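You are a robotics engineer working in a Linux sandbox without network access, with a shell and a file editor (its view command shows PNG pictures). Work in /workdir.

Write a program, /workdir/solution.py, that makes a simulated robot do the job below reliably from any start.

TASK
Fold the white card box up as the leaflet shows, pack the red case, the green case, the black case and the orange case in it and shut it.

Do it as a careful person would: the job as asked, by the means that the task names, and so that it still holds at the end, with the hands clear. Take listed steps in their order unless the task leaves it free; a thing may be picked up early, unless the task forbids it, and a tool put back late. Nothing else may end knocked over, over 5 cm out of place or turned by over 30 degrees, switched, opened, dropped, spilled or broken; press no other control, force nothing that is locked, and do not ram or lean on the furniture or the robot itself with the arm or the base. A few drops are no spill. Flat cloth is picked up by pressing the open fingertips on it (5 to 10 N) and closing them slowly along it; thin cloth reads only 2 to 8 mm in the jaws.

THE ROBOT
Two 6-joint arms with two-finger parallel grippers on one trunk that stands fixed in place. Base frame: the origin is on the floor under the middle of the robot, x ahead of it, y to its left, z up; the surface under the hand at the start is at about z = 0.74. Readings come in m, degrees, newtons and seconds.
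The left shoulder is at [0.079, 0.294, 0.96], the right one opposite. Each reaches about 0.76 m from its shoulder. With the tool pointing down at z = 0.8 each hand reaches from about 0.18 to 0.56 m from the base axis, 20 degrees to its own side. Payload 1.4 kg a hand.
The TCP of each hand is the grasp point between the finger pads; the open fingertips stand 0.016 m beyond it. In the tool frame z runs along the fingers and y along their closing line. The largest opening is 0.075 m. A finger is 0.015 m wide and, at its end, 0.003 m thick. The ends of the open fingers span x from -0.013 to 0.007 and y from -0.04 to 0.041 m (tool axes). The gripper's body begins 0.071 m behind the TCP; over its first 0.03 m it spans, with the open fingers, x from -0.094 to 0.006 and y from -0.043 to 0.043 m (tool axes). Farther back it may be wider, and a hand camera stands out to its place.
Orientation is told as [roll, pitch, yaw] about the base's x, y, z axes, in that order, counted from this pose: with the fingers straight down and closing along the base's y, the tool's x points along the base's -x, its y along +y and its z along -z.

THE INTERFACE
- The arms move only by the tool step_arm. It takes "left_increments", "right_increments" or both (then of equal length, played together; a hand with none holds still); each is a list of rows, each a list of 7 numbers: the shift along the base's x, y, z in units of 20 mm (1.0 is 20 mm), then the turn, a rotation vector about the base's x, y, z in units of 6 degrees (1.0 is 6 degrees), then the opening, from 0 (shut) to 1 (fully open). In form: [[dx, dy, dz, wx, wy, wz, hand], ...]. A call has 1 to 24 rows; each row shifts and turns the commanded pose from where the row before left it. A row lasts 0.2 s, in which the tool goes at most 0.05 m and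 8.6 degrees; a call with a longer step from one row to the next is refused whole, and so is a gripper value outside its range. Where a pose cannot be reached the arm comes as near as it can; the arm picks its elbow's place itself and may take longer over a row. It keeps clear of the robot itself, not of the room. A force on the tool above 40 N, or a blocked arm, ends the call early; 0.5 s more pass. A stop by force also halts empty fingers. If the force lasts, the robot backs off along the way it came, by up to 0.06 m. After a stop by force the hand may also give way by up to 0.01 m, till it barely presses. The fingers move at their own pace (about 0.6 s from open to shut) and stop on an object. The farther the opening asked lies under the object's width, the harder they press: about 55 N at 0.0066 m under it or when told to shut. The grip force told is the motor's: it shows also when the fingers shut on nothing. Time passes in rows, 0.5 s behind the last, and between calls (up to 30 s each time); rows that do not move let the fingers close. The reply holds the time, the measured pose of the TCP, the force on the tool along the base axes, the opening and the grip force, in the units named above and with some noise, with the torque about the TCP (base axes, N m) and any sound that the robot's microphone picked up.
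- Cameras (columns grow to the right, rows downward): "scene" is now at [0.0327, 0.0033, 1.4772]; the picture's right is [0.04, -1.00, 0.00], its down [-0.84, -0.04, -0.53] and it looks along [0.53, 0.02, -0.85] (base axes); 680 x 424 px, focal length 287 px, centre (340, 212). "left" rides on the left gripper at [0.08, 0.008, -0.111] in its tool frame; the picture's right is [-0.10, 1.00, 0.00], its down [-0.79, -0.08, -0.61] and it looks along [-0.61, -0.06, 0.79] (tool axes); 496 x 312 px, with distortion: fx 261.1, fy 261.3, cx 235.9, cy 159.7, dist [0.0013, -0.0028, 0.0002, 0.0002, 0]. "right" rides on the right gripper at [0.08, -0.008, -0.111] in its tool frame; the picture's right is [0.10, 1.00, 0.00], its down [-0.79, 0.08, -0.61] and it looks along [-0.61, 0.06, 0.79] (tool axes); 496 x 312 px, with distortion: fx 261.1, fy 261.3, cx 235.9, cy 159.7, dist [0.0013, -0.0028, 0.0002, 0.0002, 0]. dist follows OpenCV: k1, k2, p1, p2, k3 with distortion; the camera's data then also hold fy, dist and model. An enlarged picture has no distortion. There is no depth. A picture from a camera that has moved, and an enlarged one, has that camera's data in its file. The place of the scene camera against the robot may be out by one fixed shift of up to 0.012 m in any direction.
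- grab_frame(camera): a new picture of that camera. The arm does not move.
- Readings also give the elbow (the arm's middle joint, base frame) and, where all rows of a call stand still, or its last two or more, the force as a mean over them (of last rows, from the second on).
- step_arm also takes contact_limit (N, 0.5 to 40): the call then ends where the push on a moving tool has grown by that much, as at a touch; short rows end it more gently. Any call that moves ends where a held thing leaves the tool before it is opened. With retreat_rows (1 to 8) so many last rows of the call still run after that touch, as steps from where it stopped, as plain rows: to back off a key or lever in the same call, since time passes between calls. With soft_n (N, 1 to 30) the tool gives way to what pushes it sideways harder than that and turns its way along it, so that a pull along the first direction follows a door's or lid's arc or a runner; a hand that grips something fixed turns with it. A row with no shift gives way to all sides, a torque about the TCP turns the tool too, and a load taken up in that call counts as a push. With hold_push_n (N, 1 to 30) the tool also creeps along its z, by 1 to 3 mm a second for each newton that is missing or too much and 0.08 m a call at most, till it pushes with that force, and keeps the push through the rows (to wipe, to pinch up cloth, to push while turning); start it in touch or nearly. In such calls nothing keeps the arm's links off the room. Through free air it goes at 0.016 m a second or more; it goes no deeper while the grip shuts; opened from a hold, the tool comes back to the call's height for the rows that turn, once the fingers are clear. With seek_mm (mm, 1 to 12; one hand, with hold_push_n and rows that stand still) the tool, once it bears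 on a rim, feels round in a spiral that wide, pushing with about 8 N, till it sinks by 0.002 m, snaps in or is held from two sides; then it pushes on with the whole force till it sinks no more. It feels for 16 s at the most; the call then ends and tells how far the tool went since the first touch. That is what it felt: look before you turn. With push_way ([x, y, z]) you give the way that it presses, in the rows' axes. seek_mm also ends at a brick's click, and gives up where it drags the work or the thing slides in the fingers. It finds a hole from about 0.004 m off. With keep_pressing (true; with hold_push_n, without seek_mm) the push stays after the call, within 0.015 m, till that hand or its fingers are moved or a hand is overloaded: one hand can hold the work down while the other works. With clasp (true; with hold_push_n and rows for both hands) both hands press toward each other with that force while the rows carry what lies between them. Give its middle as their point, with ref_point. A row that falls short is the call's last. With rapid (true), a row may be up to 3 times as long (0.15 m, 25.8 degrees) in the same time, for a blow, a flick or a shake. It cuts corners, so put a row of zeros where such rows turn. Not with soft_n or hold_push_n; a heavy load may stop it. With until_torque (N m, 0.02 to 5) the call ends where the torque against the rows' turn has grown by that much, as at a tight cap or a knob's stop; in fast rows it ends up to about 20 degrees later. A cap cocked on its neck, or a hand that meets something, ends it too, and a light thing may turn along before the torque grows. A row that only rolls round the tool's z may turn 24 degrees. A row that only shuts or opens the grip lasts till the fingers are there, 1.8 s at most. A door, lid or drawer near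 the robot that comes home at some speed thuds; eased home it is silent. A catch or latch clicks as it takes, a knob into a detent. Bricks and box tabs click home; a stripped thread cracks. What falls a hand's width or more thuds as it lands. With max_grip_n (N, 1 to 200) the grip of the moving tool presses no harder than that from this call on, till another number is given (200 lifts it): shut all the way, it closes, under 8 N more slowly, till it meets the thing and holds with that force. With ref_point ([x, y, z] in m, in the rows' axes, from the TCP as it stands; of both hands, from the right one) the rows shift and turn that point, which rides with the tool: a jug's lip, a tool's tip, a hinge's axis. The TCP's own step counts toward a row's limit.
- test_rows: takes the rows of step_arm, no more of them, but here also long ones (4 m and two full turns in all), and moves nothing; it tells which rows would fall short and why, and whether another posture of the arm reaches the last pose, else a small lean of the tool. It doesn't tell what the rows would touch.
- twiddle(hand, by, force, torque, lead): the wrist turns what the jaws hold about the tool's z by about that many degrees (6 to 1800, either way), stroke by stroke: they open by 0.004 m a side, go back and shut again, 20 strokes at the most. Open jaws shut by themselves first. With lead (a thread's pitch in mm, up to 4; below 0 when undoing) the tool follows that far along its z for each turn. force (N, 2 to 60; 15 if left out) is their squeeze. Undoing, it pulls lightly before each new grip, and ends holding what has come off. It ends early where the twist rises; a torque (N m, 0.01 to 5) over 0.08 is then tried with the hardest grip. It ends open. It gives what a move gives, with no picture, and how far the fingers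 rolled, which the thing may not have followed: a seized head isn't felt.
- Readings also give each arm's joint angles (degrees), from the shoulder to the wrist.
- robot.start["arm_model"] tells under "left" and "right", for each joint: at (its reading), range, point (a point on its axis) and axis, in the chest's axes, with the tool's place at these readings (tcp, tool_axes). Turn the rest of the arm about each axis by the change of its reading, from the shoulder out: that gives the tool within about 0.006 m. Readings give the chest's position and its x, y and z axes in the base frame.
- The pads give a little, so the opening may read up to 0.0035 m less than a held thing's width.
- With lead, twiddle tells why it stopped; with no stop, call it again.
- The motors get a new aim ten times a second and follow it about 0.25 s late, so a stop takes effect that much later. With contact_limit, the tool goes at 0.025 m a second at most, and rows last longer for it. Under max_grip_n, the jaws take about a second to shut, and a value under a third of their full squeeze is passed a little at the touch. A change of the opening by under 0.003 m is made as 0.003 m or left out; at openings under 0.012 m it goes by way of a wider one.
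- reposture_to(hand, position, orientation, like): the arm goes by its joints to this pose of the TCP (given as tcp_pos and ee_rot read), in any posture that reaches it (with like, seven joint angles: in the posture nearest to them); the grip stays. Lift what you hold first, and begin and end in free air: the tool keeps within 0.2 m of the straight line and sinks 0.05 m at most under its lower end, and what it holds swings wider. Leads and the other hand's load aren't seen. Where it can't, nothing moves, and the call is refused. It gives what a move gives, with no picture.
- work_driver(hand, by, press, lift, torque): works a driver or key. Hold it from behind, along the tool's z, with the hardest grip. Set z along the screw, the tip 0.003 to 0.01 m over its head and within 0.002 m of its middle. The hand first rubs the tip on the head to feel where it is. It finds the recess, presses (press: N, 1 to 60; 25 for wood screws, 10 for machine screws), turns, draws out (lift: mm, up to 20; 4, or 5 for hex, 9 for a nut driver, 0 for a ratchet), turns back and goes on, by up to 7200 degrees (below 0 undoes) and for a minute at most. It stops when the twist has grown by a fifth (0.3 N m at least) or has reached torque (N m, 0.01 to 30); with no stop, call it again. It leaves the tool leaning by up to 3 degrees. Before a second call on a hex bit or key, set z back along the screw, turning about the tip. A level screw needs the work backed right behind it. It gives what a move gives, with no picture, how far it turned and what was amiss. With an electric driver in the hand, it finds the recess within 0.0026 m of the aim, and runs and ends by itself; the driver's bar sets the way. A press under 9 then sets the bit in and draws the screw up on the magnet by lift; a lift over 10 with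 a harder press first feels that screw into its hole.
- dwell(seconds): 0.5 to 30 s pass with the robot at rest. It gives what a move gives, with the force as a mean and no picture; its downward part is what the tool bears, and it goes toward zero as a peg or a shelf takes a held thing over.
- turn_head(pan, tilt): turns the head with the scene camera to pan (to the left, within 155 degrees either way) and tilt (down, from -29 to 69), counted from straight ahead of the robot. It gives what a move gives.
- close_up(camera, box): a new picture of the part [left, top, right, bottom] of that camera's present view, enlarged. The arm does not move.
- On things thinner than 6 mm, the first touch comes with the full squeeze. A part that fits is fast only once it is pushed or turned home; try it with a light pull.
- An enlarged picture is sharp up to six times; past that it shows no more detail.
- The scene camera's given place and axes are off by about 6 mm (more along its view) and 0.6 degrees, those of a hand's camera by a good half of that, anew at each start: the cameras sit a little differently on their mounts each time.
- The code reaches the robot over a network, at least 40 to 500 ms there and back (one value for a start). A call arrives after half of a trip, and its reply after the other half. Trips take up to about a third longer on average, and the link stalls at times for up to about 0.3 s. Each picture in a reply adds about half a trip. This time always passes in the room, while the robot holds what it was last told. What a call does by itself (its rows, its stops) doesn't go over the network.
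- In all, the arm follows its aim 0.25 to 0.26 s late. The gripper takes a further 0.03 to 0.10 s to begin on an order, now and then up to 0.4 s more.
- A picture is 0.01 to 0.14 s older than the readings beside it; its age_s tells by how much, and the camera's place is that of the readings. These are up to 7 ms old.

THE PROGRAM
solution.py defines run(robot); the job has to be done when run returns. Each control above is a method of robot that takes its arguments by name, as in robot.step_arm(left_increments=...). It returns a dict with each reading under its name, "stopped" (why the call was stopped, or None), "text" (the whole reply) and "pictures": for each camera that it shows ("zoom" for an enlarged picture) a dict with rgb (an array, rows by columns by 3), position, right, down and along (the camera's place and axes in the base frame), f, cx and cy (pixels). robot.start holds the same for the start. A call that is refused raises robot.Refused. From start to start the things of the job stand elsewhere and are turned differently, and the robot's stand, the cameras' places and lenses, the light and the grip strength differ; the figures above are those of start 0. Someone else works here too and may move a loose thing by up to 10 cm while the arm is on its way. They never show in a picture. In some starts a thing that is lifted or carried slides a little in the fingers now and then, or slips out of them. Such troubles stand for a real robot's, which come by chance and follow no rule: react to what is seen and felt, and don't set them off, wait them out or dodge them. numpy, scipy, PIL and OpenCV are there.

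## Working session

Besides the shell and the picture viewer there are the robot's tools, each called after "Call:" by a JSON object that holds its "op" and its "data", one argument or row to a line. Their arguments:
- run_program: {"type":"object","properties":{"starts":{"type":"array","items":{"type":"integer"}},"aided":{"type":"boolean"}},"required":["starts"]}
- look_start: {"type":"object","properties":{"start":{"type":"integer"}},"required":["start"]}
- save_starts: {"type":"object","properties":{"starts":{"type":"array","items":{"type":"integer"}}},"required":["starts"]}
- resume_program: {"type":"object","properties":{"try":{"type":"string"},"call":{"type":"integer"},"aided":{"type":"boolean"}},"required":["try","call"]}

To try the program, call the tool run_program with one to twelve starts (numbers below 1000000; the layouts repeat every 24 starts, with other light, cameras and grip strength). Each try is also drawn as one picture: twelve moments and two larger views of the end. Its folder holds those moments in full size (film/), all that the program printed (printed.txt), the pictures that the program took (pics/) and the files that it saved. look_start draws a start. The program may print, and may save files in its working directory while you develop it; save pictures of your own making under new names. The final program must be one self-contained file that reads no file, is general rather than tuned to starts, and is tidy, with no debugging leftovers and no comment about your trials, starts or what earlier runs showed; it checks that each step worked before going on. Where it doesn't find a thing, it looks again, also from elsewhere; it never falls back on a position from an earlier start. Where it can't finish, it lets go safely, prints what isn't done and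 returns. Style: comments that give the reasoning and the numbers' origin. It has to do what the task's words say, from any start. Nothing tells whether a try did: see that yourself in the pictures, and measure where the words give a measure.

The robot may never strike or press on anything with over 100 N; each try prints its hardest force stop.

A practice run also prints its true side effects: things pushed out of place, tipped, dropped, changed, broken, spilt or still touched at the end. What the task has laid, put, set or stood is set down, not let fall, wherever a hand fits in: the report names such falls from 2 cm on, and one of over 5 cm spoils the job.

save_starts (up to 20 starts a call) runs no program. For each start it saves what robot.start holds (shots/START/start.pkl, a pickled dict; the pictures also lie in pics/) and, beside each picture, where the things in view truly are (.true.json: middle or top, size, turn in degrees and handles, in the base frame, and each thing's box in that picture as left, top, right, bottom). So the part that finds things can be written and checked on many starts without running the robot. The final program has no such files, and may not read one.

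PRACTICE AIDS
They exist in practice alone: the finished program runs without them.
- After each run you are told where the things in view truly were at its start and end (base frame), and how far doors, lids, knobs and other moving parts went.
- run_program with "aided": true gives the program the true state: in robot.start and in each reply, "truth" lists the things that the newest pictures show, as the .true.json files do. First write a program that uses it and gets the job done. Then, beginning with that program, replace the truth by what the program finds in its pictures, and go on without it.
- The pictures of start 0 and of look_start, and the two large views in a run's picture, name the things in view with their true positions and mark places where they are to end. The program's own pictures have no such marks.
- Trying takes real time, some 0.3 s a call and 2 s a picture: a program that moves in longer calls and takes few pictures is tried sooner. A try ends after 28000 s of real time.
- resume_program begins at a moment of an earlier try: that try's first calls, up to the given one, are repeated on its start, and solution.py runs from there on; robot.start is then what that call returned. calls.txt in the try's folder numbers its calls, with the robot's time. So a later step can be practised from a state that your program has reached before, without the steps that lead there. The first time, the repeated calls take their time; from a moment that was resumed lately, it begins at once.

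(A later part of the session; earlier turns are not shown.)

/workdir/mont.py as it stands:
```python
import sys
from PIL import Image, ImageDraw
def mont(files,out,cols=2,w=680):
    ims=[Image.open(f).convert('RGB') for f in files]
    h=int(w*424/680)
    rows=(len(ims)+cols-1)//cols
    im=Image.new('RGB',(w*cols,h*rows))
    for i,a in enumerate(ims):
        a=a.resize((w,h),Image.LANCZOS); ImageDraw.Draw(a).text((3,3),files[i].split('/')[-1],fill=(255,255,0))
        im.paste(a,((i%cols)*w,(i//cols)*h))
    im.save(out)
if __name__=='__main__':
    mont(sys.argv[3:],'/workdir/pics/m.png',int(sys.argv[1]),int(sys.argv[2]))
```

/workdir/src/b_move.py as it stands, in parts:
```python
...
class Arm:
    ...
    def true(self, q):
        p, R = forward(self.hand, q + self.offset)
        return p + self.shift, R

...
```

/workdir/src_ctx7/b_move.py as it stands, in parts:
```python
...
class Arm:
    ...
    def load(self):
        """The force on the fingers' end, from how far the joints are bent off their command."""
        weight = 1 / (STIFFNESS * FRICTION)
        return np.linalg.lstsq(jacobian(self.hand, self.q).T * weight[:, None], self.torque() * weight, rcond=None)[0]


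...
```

```bash
cd /workdir; sed -n '/^def run/,$p' runs/036_start11/solution.py; echo -------; grep -n "def lift" -A16 runs/036_start11/solution.py; echo ------; sed -n '/^def run/,$p' runs/071_start11/solution.py; echo -----; cat src_ctx7/x1.py; ls runs/084_start0 runs/084_start0/pics | head -40
```

```text
def run(robot):
    j = restore(Roller, robot, 35, 'pried'); j.k = 0
    name = 'front wall'
    score, c, hold = j.plan_fold(name, [(.02, 0), (.02, .02), (.03, 0)], 90)
    j.hold(other(c.hand), hold, 16)
    j.lift(c, 5.6, 78)
    j.kink(c); cheat(j, 'd'); c.put(j.box)
    checkpoint(j, 'kinked')
    j.roll_over(c)
    j.let_go(other(c.hand)); j.park()
    cheat(j, 'end')
    checkpoint(j, 'wall')
-------
929:    def lift(self, crease, start, top=80):
930-        """Get under the raised edge and stand the panel up."""
931-        hand, length = crease.hand, crease.length
932-        depth = min(length * np.sin(rad(start)), 0.3 * length, 0.016)
933-        self.reach_edge(crease, start, depth)
934-        ways = [crease.edge(a, depth + d, crease.lift * np.interp(a, [10, 60], [1.8, 0.3]))
935-                for a, d in zip(np.linspace(start, top, 6), np.maximum(np.linspace(0, 0.012 - depth, 6), 0))]
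936-        self.move({hand: ways[:3]}, step=0.004)
937-        self.trace(hand)
938-        self.move({hand: ways[3:]}, step=0.005)
939-        self.trace(hand)
940-
941-    def overfold(self, crease, top):
942-        """Push a standing panel on to top degrees, and ease it back: let go at once, it loses some of its set."""
943-        self.follow({crease.hand: [crease.over(a) for a in (100, 120, top)]}, 2.2 * crease.lift, step=0.005)
944-        self.peek(crease.name)
945-        self.move({crease.hand: [crease.over(top - 8, 0.6), crease.over(100, 0.3), crease.over(60, 0)]}, step=0.003)
------
def run(robot):
    j = restore(Closer, robot, 48, 'wall'); j.k = 0; j.only = ('back wall', 'lid', 'flap', 'left wing', 'right wing', 'left back ear', 'right back ear')
    j.angles.update({'flap': 6, 'left wing': 5, 'right wing': 2})
    for name in ('left back ear', 'right back ear'):
        keep = j.box; j.box = Frame(keep.x + .005, keep.y, keep.yaw - .04)
        score, g, hold = j.plan_ear(name); j.box = keep; print(score, g.hand, g.flip, g.pitch)
        j.hold(other(g.hand), hold)
        j.sweep_ear(g, 3)
        j.let_go(other(g.hand)); j.park()
    checkpoint(j, 'ears')
    for name, spots, top in (('right wing', [(.135, 0.03), (.135, 0), (.17, .03)], 180), ('left wing', [(.135, -0.03), (.135, 0), (.17, -.03)], 180), ('flap', [(.13, 0), (.13, .04), (.13, -.04)], 100)):
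        if name == 'flap': checkpoint(j, 'wings')
        score, c, hold = j.plan_fold(name, spots, 135, force=22)
        print(name, score, c.hand, c.flip, c.lean)
        j.hold(other(c.hand), hold, c.at(c.length + .012, .010))
        j.pry(c)
        j.bend(c, 12, top); j.peek(name)
        j.let_go(other(c.hand)); j.angles[name] = 95; j.park(); cheat(j, name)
    checkpoint(j, 'flap')
    for name, hand, u, v in (('green', 'left', .017, .03), ('red', 'left', .017, -.03), ('black', 'right', -.024, .03), ('orange', 'right', -.024, -.03)):
        ends = [Frame(*j.box(u, v, 0)[:2], j.box.yaw + k * np.pi / 2) for k in range(4)]
        for e in ends: e.origin = e.origin + [0, 0, CARD]
        best = (-1,)
        for q in range(4):
            for pitch in (0, -15, -30, 15):
                grip = Way((0, 0, 0.006), from_angles(0, pitch, 90 * q), 0.062)
                first = room(hand, riding(j.cases[name], grip))
                for e in ends:
                    w = riding(e, grip, 0, .05)
                    if abs(w.R[:, 1] @ j.box.R[:, 1]) < .9: continue
                    sc = min(first, room(hand, w, j.obstacles()), .01) - 1e-4 * abs(pitch)
                    best = max(best, (sc, grip, e, q, pitch), key=lambda o: o[0])
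        j.move_case(hand, best[1], j.cases[name], best[2])
        j.park([hand])
    cheat(j, 'packed'); j.peek('back wall')
    checkpoint(j, 'ready')
-----
def keep(j, v, tag):
    Image.fromarray(v.rgb).save(tag + '.png')
    pickle.dump(plainify(dict(view=v, box=j.box, angles=j.angles, truth=j.robot.truth, arm=j.arm)), open(tag + '.pkl', 'wb'))
def run(robot):
    import io, contextlib
    j = Closer(Tap(robot))
    out = io.StringIO()
    with contextlib.redirect_stdout(out):
        j.park()
        j.calibrate()
    log(out.getvalue())
    checkpoint(j, 'cal')
    keep(j, j.look('scene'), 'full'); t = j.robot.truth
    b = true_box(t)[0]
    print('err', np.array([(j.box.x - b.x) * 1000, (j.box.y - b.y) * 1000, deg(wrap(j.box.yaw - b.yaw))]), len(j.raw[0]), list(j.raw[1]))
    keep(j, j.look_at([[.2, .45, TABLE], [.2, -.4, TABLE], [.78, .45, TABLE], [.78, -.4, TABLE]], 0), 'area')
    for o in t:
        if o['name'].endswith(' case'):
            keep(j, j.look_at(np.array(o['centre']) + [[.05, .05, 0], [-.05, -.05, 0]], 0), o['name'][:-5])
runs/084_start0:
area.pkl
area.png
black.pkl
black.png
calls.txt
ck_cal.pkl
film
film.png
full.pkl
full.png
green.pkl
green.png
log.txt
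orange.pkl
orange.png
pics
printed.txt
red.pkl
red.png
solution.py

runs/084_start0/pics:
000_left.json
000_left.png
000_right.json
000_right.png
000_scene.json
000_scene.png
003_scene.json
003_scene.png
004_zoom.json
004_zoom.png
006_left.json
006_left.png
007_zoom.json
007_zoom.png
010_left.json
010_left.png
012_left.json
```

```bash
cd /workdir; python3 mont.py 3 660 runs/084_start{0,1,2,3,4,5,6,7,9}/full.png; ls shots
```

```text
0
1
10
11
12
13
14
15
2
3
4
5
6
7
8
9
```

View /workdir/pics/m.png

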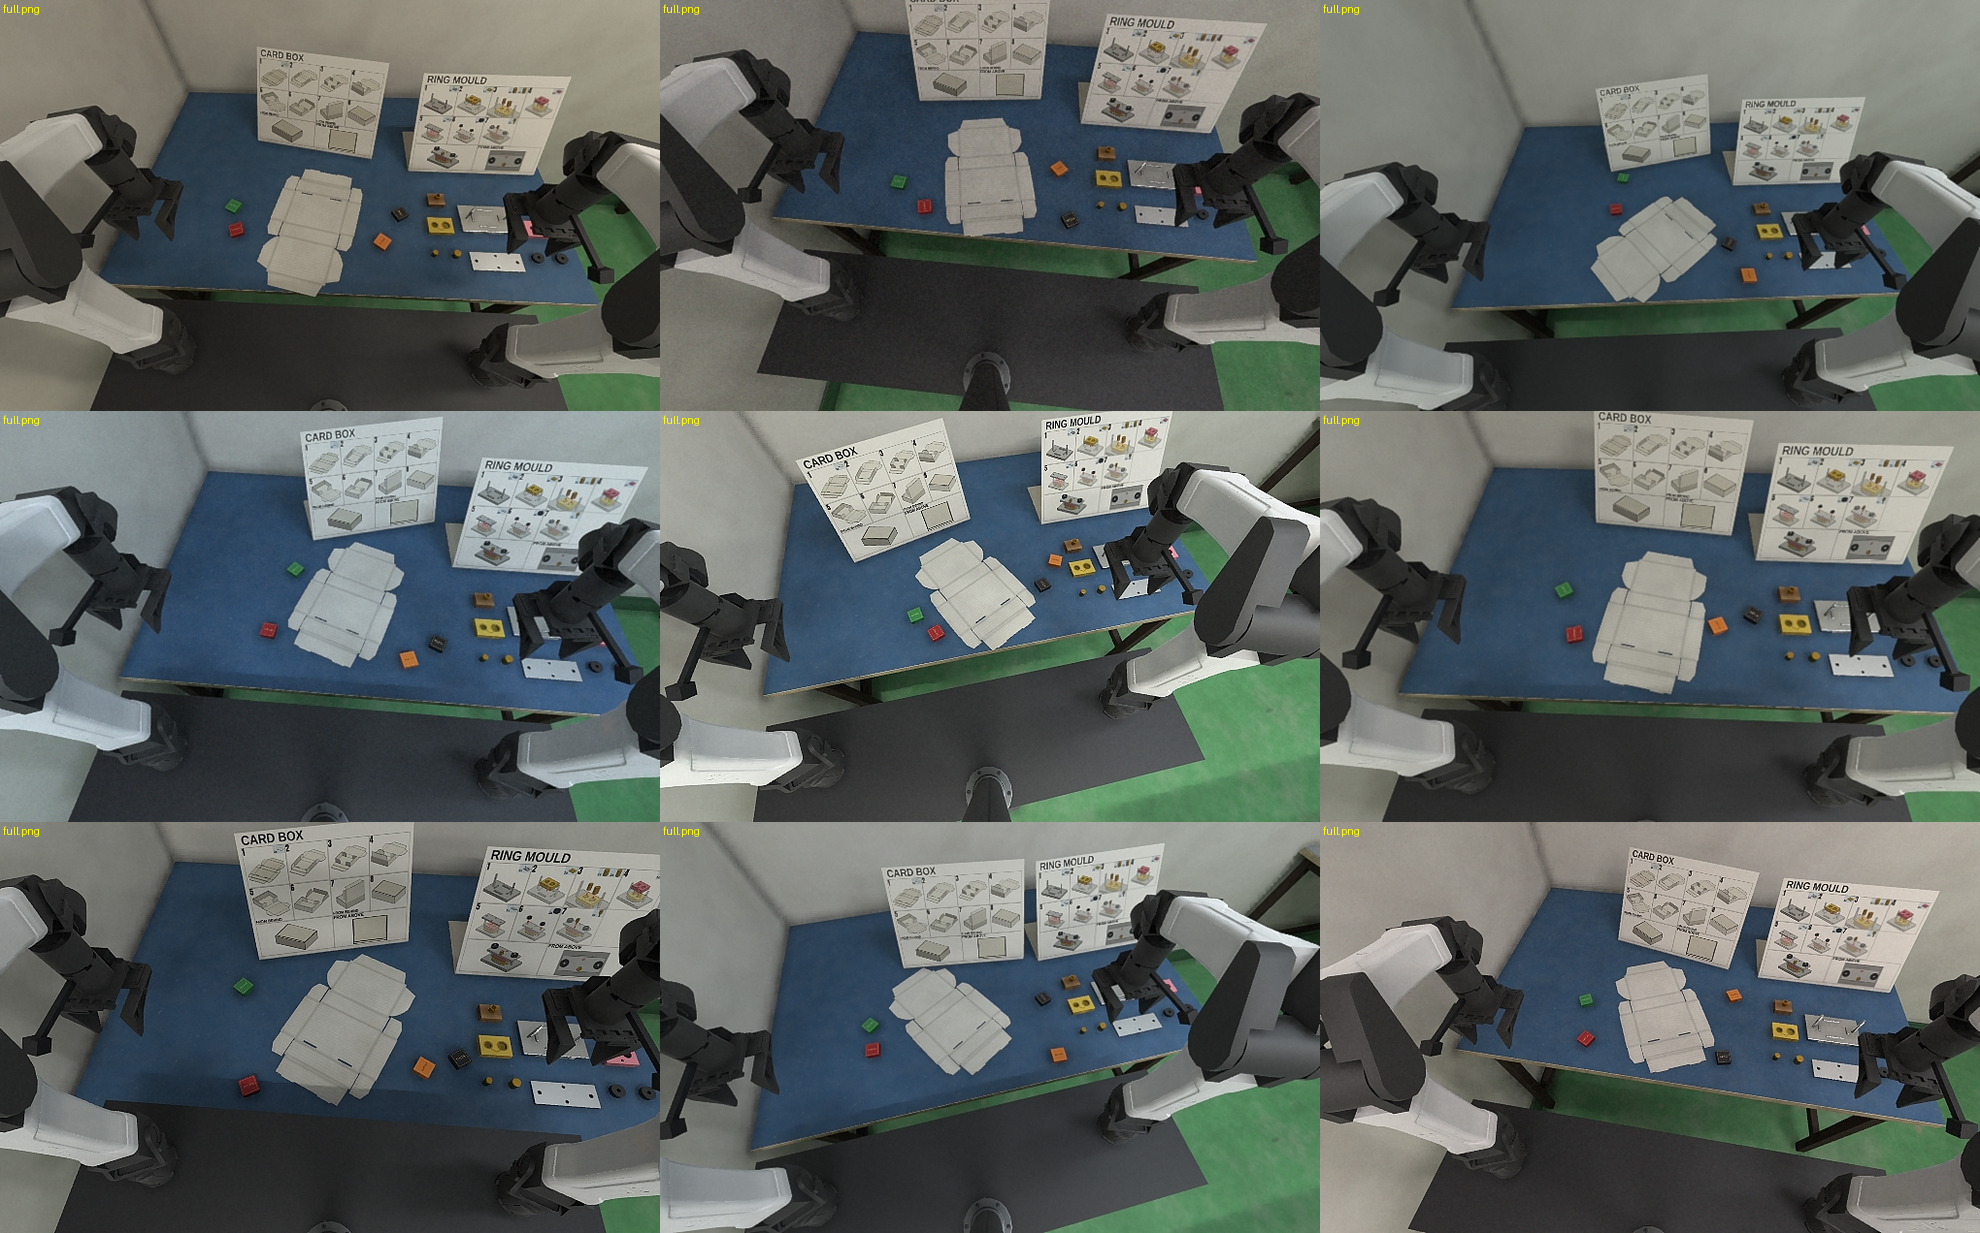

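```bash
cd /workdir; for n in 047 048; do echo "=== $n"; sed -n '/^def run/,$p' runs/${n}_start11/solution.py; cut -c1-170 runs/${n}_start11/printed.txt | head -40; done; echo "=== 083"; sed -n '/^def run/,$p' runs/083_start11/solution.py;  cut -c1-170 runs/083_start11/printed.txt | head -50
```

```text
=== 047
def run(robot):
    j = restore(Roller, robot, 42, 'seated'); j.k = 0
    c = Crease(j.box,'front wall','right',-1,0)
    j.roll_home(c)
    j.park()
    cheat(j, 'end')
    checkpoint(j, 'wall')
    r [-49.   1.  24.] miss [ 0.  1. -1.] push [-1.   0.  -6.5] load [1.2 0.1 6. ] 30.2
         1 fw=87 wt=89 iw=49 ls=89 lfe=89 lbe=80 rs=89 rfe=89 rbe=79
    r [-49.  -0.   3.] miss [-2. -0.  0.] push [ 0.  0. -4.] load [-0.4 -0.1  4.7] 31.7
         2 fw=88 wt=88 iw=60 ls=89 lfe=89 lbe=80 rs=89 rfe=89 rbe=79
CK shut 285 579.9
    r [-54.  -4.   3.] miss [ 4. -4.  0.] push [ 0.  0. -2.] load [ 0.4 -0.3  2.5] 8.3
         3 fw=90 wt=71 iw=109 ls=88 lfe=90 lbe=80 rs=88 rfe=90 rbe=79
57.1
    r [-54.  -4.   3.] miss [ 4. -4.  0.] push [ 0.  0. -2.] load [ 0.4 -0.3  2.5] 8.6
         4 fw=90 wt=71 iw=109 ls=88 lfe=90 lbe=80 rs=88 rfe=90 rbe=79
35.0
    r [-54.  -4.   3.] miss [ 4. -4.  0.] push [ 0.  0. -2.] load [ 0.4 -0.3  2.5] 9.0
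         5 fw=90 wt=71 iw=109 ls=88 lfe=90 lbe=80 rs=88 rfe=90 rbe=79
8.8
    r [-56.  -5.   3.] miss [ 1. -5.  0.] push [ 0.  0. -2.] load [ 0.1 -0.5  2.1] 14.8
         6 fw=89 wt=70 iw=103 ls=88 lfe=90 lbe=80 rs=88 rfe=90 rbe=79
0.5
    r [-58.  -4.   4.] miss [ 1. -4.  1.] push [0. 0. 0.] load [-0.1 -0.5  0.9] 22.0
         7 fw=88 wt=68 iw=94 ls=88 lfe=89 lbe=80 rs=88 rfe=89 rbe=79
> end 599 (0.3611, 0.0258, 90.3 deg) 0 ls=70 lfe=74 rs=68 rfe=77 rbe=79 fw=78 wt=66 iw=19 lbe=80 flap=6 lw=5 rw=2
CK wall 298 599.2
=== 048
def run(robot):
    j = restore(Roller, robot, 47, 'shut'); j.k = 0
    j.angles.update({'front wall': 90, 'wall top': 90, 'inner wall': 90, 'left side': 90, 'right side': 90, 'left front ear': 90, 'right front ear': 90})
    hand = 'right'
    j.move({hand: Way(gap=0.0075, push=(0, 0, -2))}, rest=2)
    w = j.plan_press_top('left')
    j.hold('left', w, 5)
    for f in (10, 15, 20, 25):
        j.move({'left': Way(push=(0, 0, -f))}, rest=2)
        j.trace('left'); j.peek('front wall')
        if 'lick' in j.reply['text']: break
    j.move({hand: Way(gap=0.03)}, rest=3); j.trace('right'); j.peek('front wall')
    j.let_go('left')
    j.move({hand: Way(gap=0.075)}, rest=3); j.peek('front wall')
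    j.park()
    cheat(j, 'end')
    checkpoint(j, 'wall')
0.01834388801695725 (0.055, -30, 36, -20) 0.01792720613301966
    l [-69.  63.  50.] miss [ 1.  2. -0.] push [  0.   0. -10.] load [ 0.6 -0.  11.3] 0.0
         1 fw=90 wt=71 iw=109 ls=88 lfe=90 lbe=80 rs=88 rfe=90 rbe=79
    l [-70.  64.  50.] miss [0. 3. 0.] push [  0.   0. -15.] load [ 0.2  0.  16.3] 0.0
         2 fw=90 wt=72 iw=108 ls=88 lfe=90 lbe=80 rs=88 rfe=90 rbe=79
    l [-69.  66.  49.] miss [ 1.  5. -1.] push [  0.   0. -20.] load [ 0.4  0.2 21.5] 0.0
         3 fw=90 wt=74 iw=107 ls=88 lfe=90 lbe=80 rs=88 rfe=90 rbe=79
    l [-69.  68.  46.] miss [ 1.  7. -5.] push [  0.   0. -25.] load [-1.8 -0.1 25. ] 0.0 heard: click, click
         4 fw=90 wt=81 iw=100 ls=89 lfe=90 lbe=80 rs=89 rfe=90 rbe=79
    r [-56.  -4.   3.] miss [ 1. -4.  0.] push [0. 0. 0.] load [ 0.1 -0.4  0.5] 30.2
         5 fw=90 wt=82 iw=98 ls=89 lfe=90 lbe=80 rs=89 rfe=90 rbe=79
         6 fw=89 wt=82 iw=97 ls=89 lfe=90 lbe=80 rs=89 rfe=90 rbe=79
> end 617 (0.3611, 0.0338, 90.3 deg) 0 ls=90 lfe=90 rs=90 rfe=90 rbe=79 fw=90 wt=90 iw=90 lbe=80 flap=6 lw=5 rw=2
CK wall 305 616.6
=== 083
def run(robot):
    j = restore(Closer, robot, 80, 'flap'); j.k = 0; j.only = ('back wall', 'lid', 'flap', 'left wing', 'right wing')
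    hinge, hold, paths = j.plan_lid('left')
    print(hinge.flip, hinge.lean, j.box.local(hold.p))
    j.raise_lid(hinge, hold, paths)
    j.angles.update({'back wall': 90, 'lid': 66})
    checkpoint(j, 'astride')
    opts = []
    for flip, lean in product((1, -1), (0, 12, -12)):
        t = Tuck(j.box, 'right', flip, lean, 0); t.rest = j.angles['flap']
        opts.append((min(room('right', t.on_flap(24, t.rest)), room('right', t.on_flap(17, 100)), .015) - 2e-4 * abs(lean), t))
    sc, t = max(opts, key=lambda o: o[0]); print(sc, t.flip, t.lean)
    j.tuck_in(hinge, t, 101)
    checkpoint(j, 'down')
    j.let_go('left'); j.move({'left': Way(j.arm['left'].goal.p + [0, 0.02, .06])}); j.peek('back wall')
    j.park(); cheat(j, 'end'); j.peek('back wall')
1 0 [-0.05  0.    0.05]
    l [229.   1.  12.] miss [ 1.  1. -1.] push [0. 0. 0.] load [0.4 0.3 0. ] 2.5
         1 lid=1 flap=45 lw=92 rw=94
    l [130.  -3. 154.] miss [ 0. -3.  1.] push [-1.2  0.   0.6] load [ 1.1 -0.4 -0.1] 2.5
         2 lid=12 flap=44 lw=92 rw=94
    l [223.   1.  51.] miss [1. 1. 1.] push [0. 0. 0.] load [1.  0.3 1.5] 0.0
         3 lid=1 flap=45 lw=92 rw=94
    l [121.   1.  60.] miss [-2.  1.  2.] push [-2.2  0.   0. ] load [2. 0. 1.] 0.0
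         4 bw=53 lid=10 flap=46 lw=92 rw=94
    l [80. -1. 98.] miss [-1. -1. -0.] push [-2.2  0.   0. ] load [2.5 0.1 0.7] 0.0
         5 bw=76 lid=9 flap=46 lw=92 rw=94
    l [23.  0. 80.] miss [ 7.  0. -4.] push [-1.3  0.  -3. ] load [ 3.1 -0.   3.5] 0.0
         6 bw=91 lid=45 flap=46 lw=92 rw=94
    l [38.  1. 52.] miss [ 3.  1. -0.] push [-1.  0. -3.] load [2.1 0.1 4.2] 66.2
         7 bw=91 lid=61 flap=46 lw=92 rw=94
CK astride 479 929.1
0.015 -1 0
    r [-64.  -0.  79.] miss [-1. -0. -1.] push [ 0.5 -0.  -0.9] load [-0.7 -0.2  1.2] 0.0
    r [-62.   1.  75.] miss [-1.  1. -2.] push [ 1.2 -0.  -1.7] load [-0.9 -0.   0.7] 0.0
    r [-61.   1.  72.] miss [-1.  1. -3.] push [ 2.  -0.  -2.1] load [-1.7 -0.   1.2] 0.0
    r [-56.   1.  67.] miss [-1.  1. -4.] push [ 4.  -0.  -2.6] load [-3.1 -0.   1. ] 0.0
    r [-48.  -1.  67.] miss [ 2. -1. -1.] push [ 5.8  0.  -2. ] load [-4.7 -0.1  0.6] 0.0
    l [35. -2. 51.] miss [ 0. -2. -2.] push [-7.  0. -3.] load [6.8 0.1 1.6] 66.6
         8 bw=88 lid=67 flap=98 lw=92 rw=94
    r [-47.  -1.  51.] miss [ 3. -1. -3.] push [ 5.8  0.  -3. ] load [-3.7 -0.4  0.5] 0.0
    l [34. -1. 43.] miss [-1. -1.  1.] push [-7.  0. -5.] load [6.6 0.2 3.8] 66.6
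         9 bw=91 lid=72 flap=110 lw=92 rw=94
    l [36. -2. 37.] miss [ 1. -2. -2.] push [-1.  0. -5.] load [ 1.  -0.   4.3] 66.2
         10 bw=86 lid=83 flap=92 lw=92 rw=93
    l [37. -0. 22.] miss [ 2. -0. -7.] push [-1.  0. -8.] load [-0.  -0.2  5.4] 66.6
         11 bw=87 lid=96 flap=83 lw=91 rw=92
CK down 495 947.0
         12 bw=87 lid=96 flap=83 rw=92
> end 958 (0.3611, 0.0328, 90.3 deg) 0 ls=90 lfe=90 rs=90 rfe=90 rbe=79 fw=90 wt=90 iw=90 bw=90 lbe=80 flap=46 lw=92 lid=66 rw=94
         13 
```

```bash
cd /workdir; python3 - <<'E'
import json,glob
for s in range(16):
    f=glob.glob(f'shots/{s}/**/*scene*.true.json',recursive=True)[0]
    t=json.load(open(f)); t=t if isinstance(t,list) else t.get('things',t)
    if s==0: print([o['name'] for o in t if 'white card box ' not in o['name']]); print([o for o in t if 'leaflet' in o['name']])
    g=lambda n:[o for o in t if o['name']==n]
    b=g('white card box')[0]
    print(s,'box',b['centre'][:2],round(b['yaw']+90),*[(n[0],[round(c,2) for c in o['centre'][:2]]) for n in ('red','green','black','orange') for o in g(n+' case')],[( [round(c,2) for c in o.get('centre',o.get('top'))[:2]],round(o.get('yaw',0))) for o in t if 'leaflet' in o['name']])
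E
```

```text
['white card box', 'red case', 'green case', 'black case', 'orange case', 'pressure plate', 'thumb nut', 'mould clamp', 'pink mould half', 'stout brass core', 'thumb nut']
[]
0 box [0.471, 0.06] 168 ('r', [0.39, 0.29]) ('g', [0.47, 0.32]) ('b', [0.47, -0.2]) ('o', [0.37, -0.14]) []
1 box [0.43, 0.041] 10 ('r', [0.34, 0.21]) ('g', [0.41, 0.3]) ('b', [0.34, -0.19]) ('o', [0.5, -0.16]) []
2 box [0.483, -0.074] 129 ('r', [0.59, 0.1]) ('g', [0.73, 0.07]) ('b', [0.44, -0.27]) ('o', [0.33, -0.3]) []
3 box [0.461, -0.013] -20 ('r', [0.37, 0.18]) ('g', [0.58, 0.14]) ('b', [0.37, -0.27]) ('o', [0.32, -0.19]) []
4 box [0.44, -0.077] 27 ('r', [0.35, 0.07]) ('g', [0.42, 0.12]) ('b', [0.44, -0.27]) ('o', [0.52, -0.34]) []
5 box [0.405, 0.007] -11 ('r', [0.38, 0.2]) ('g', [0.51, 0.25]) ('b', [0.45, -0.26]) ('o', [0.42, -0.16]) []
6 box [0.385, 0.009] -26 ('r', [0.24, 0.2]) ('g', [0.5, 0.26]) ('b', [0.34, -0.27]) ('o', [0.31, -0.19]) []
7 box [0.456, -0.019] 32 ('r', [0.42, 0.23]) ('g', [0.51, 0.24]) ('b', [0.48, -0.3]) ('o', [0.28, -0.28]) []
8 box [0.383, 0.071] -3 ('r', [0.43, 0.3]) ('g', [0.44, 0.22]) ('b', [0.49, -0.14]) ('o', [0.41, -0.17]) []
9 box [0.511, 0.047] 23 ('r', [0.41, 0.27]) ('g', [0.55, 0.3]) ('b', [0.41, -0.13]) ('o', [0.64, -0.16]) []
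10 box [0.478, 0.107] 0 ('r', [0.61, 0.31]) ('g', [0.48, 0.32]) ('b', [0.45, -0.17]) ('o', [0.64, -0.16]) []
11 box [0.408, -0.022] -5 ('r', [0.37, 0.25]) ('g', [0.33, 0.17]) ('b', [0.37, -0.2]) ('o', [0.52, -0.23]) []
12 box [0.396, 0.11] -16 ('r', [0.34, 0.42]) ('g', [0.55, 0.26]) ('b', [0.57, -0.11]) ('o', [0.27, -0.05]) []
13 box [0.343, -0.139] -34 ('r', [0.53, 0.14]) ('g', [0.55, -0.0]) ('b', [0.28, -0.36]) ('o', [0.37, -0.36]) []
14 box [0.404, 0.157] 204 ('r', [0.34, 0.37]) ('g', [0.49, 0.37]) ('b', [0.38, -0.07]) ('o', [0.3, -0.12]) []
15 box [0.45, 0.127] -11 ('r', [0.36, 0.33]) ('g', [0.63, 0.31]) ('b', [0.32, -0.03]) ('o', [0.67, -0.11]) []
```

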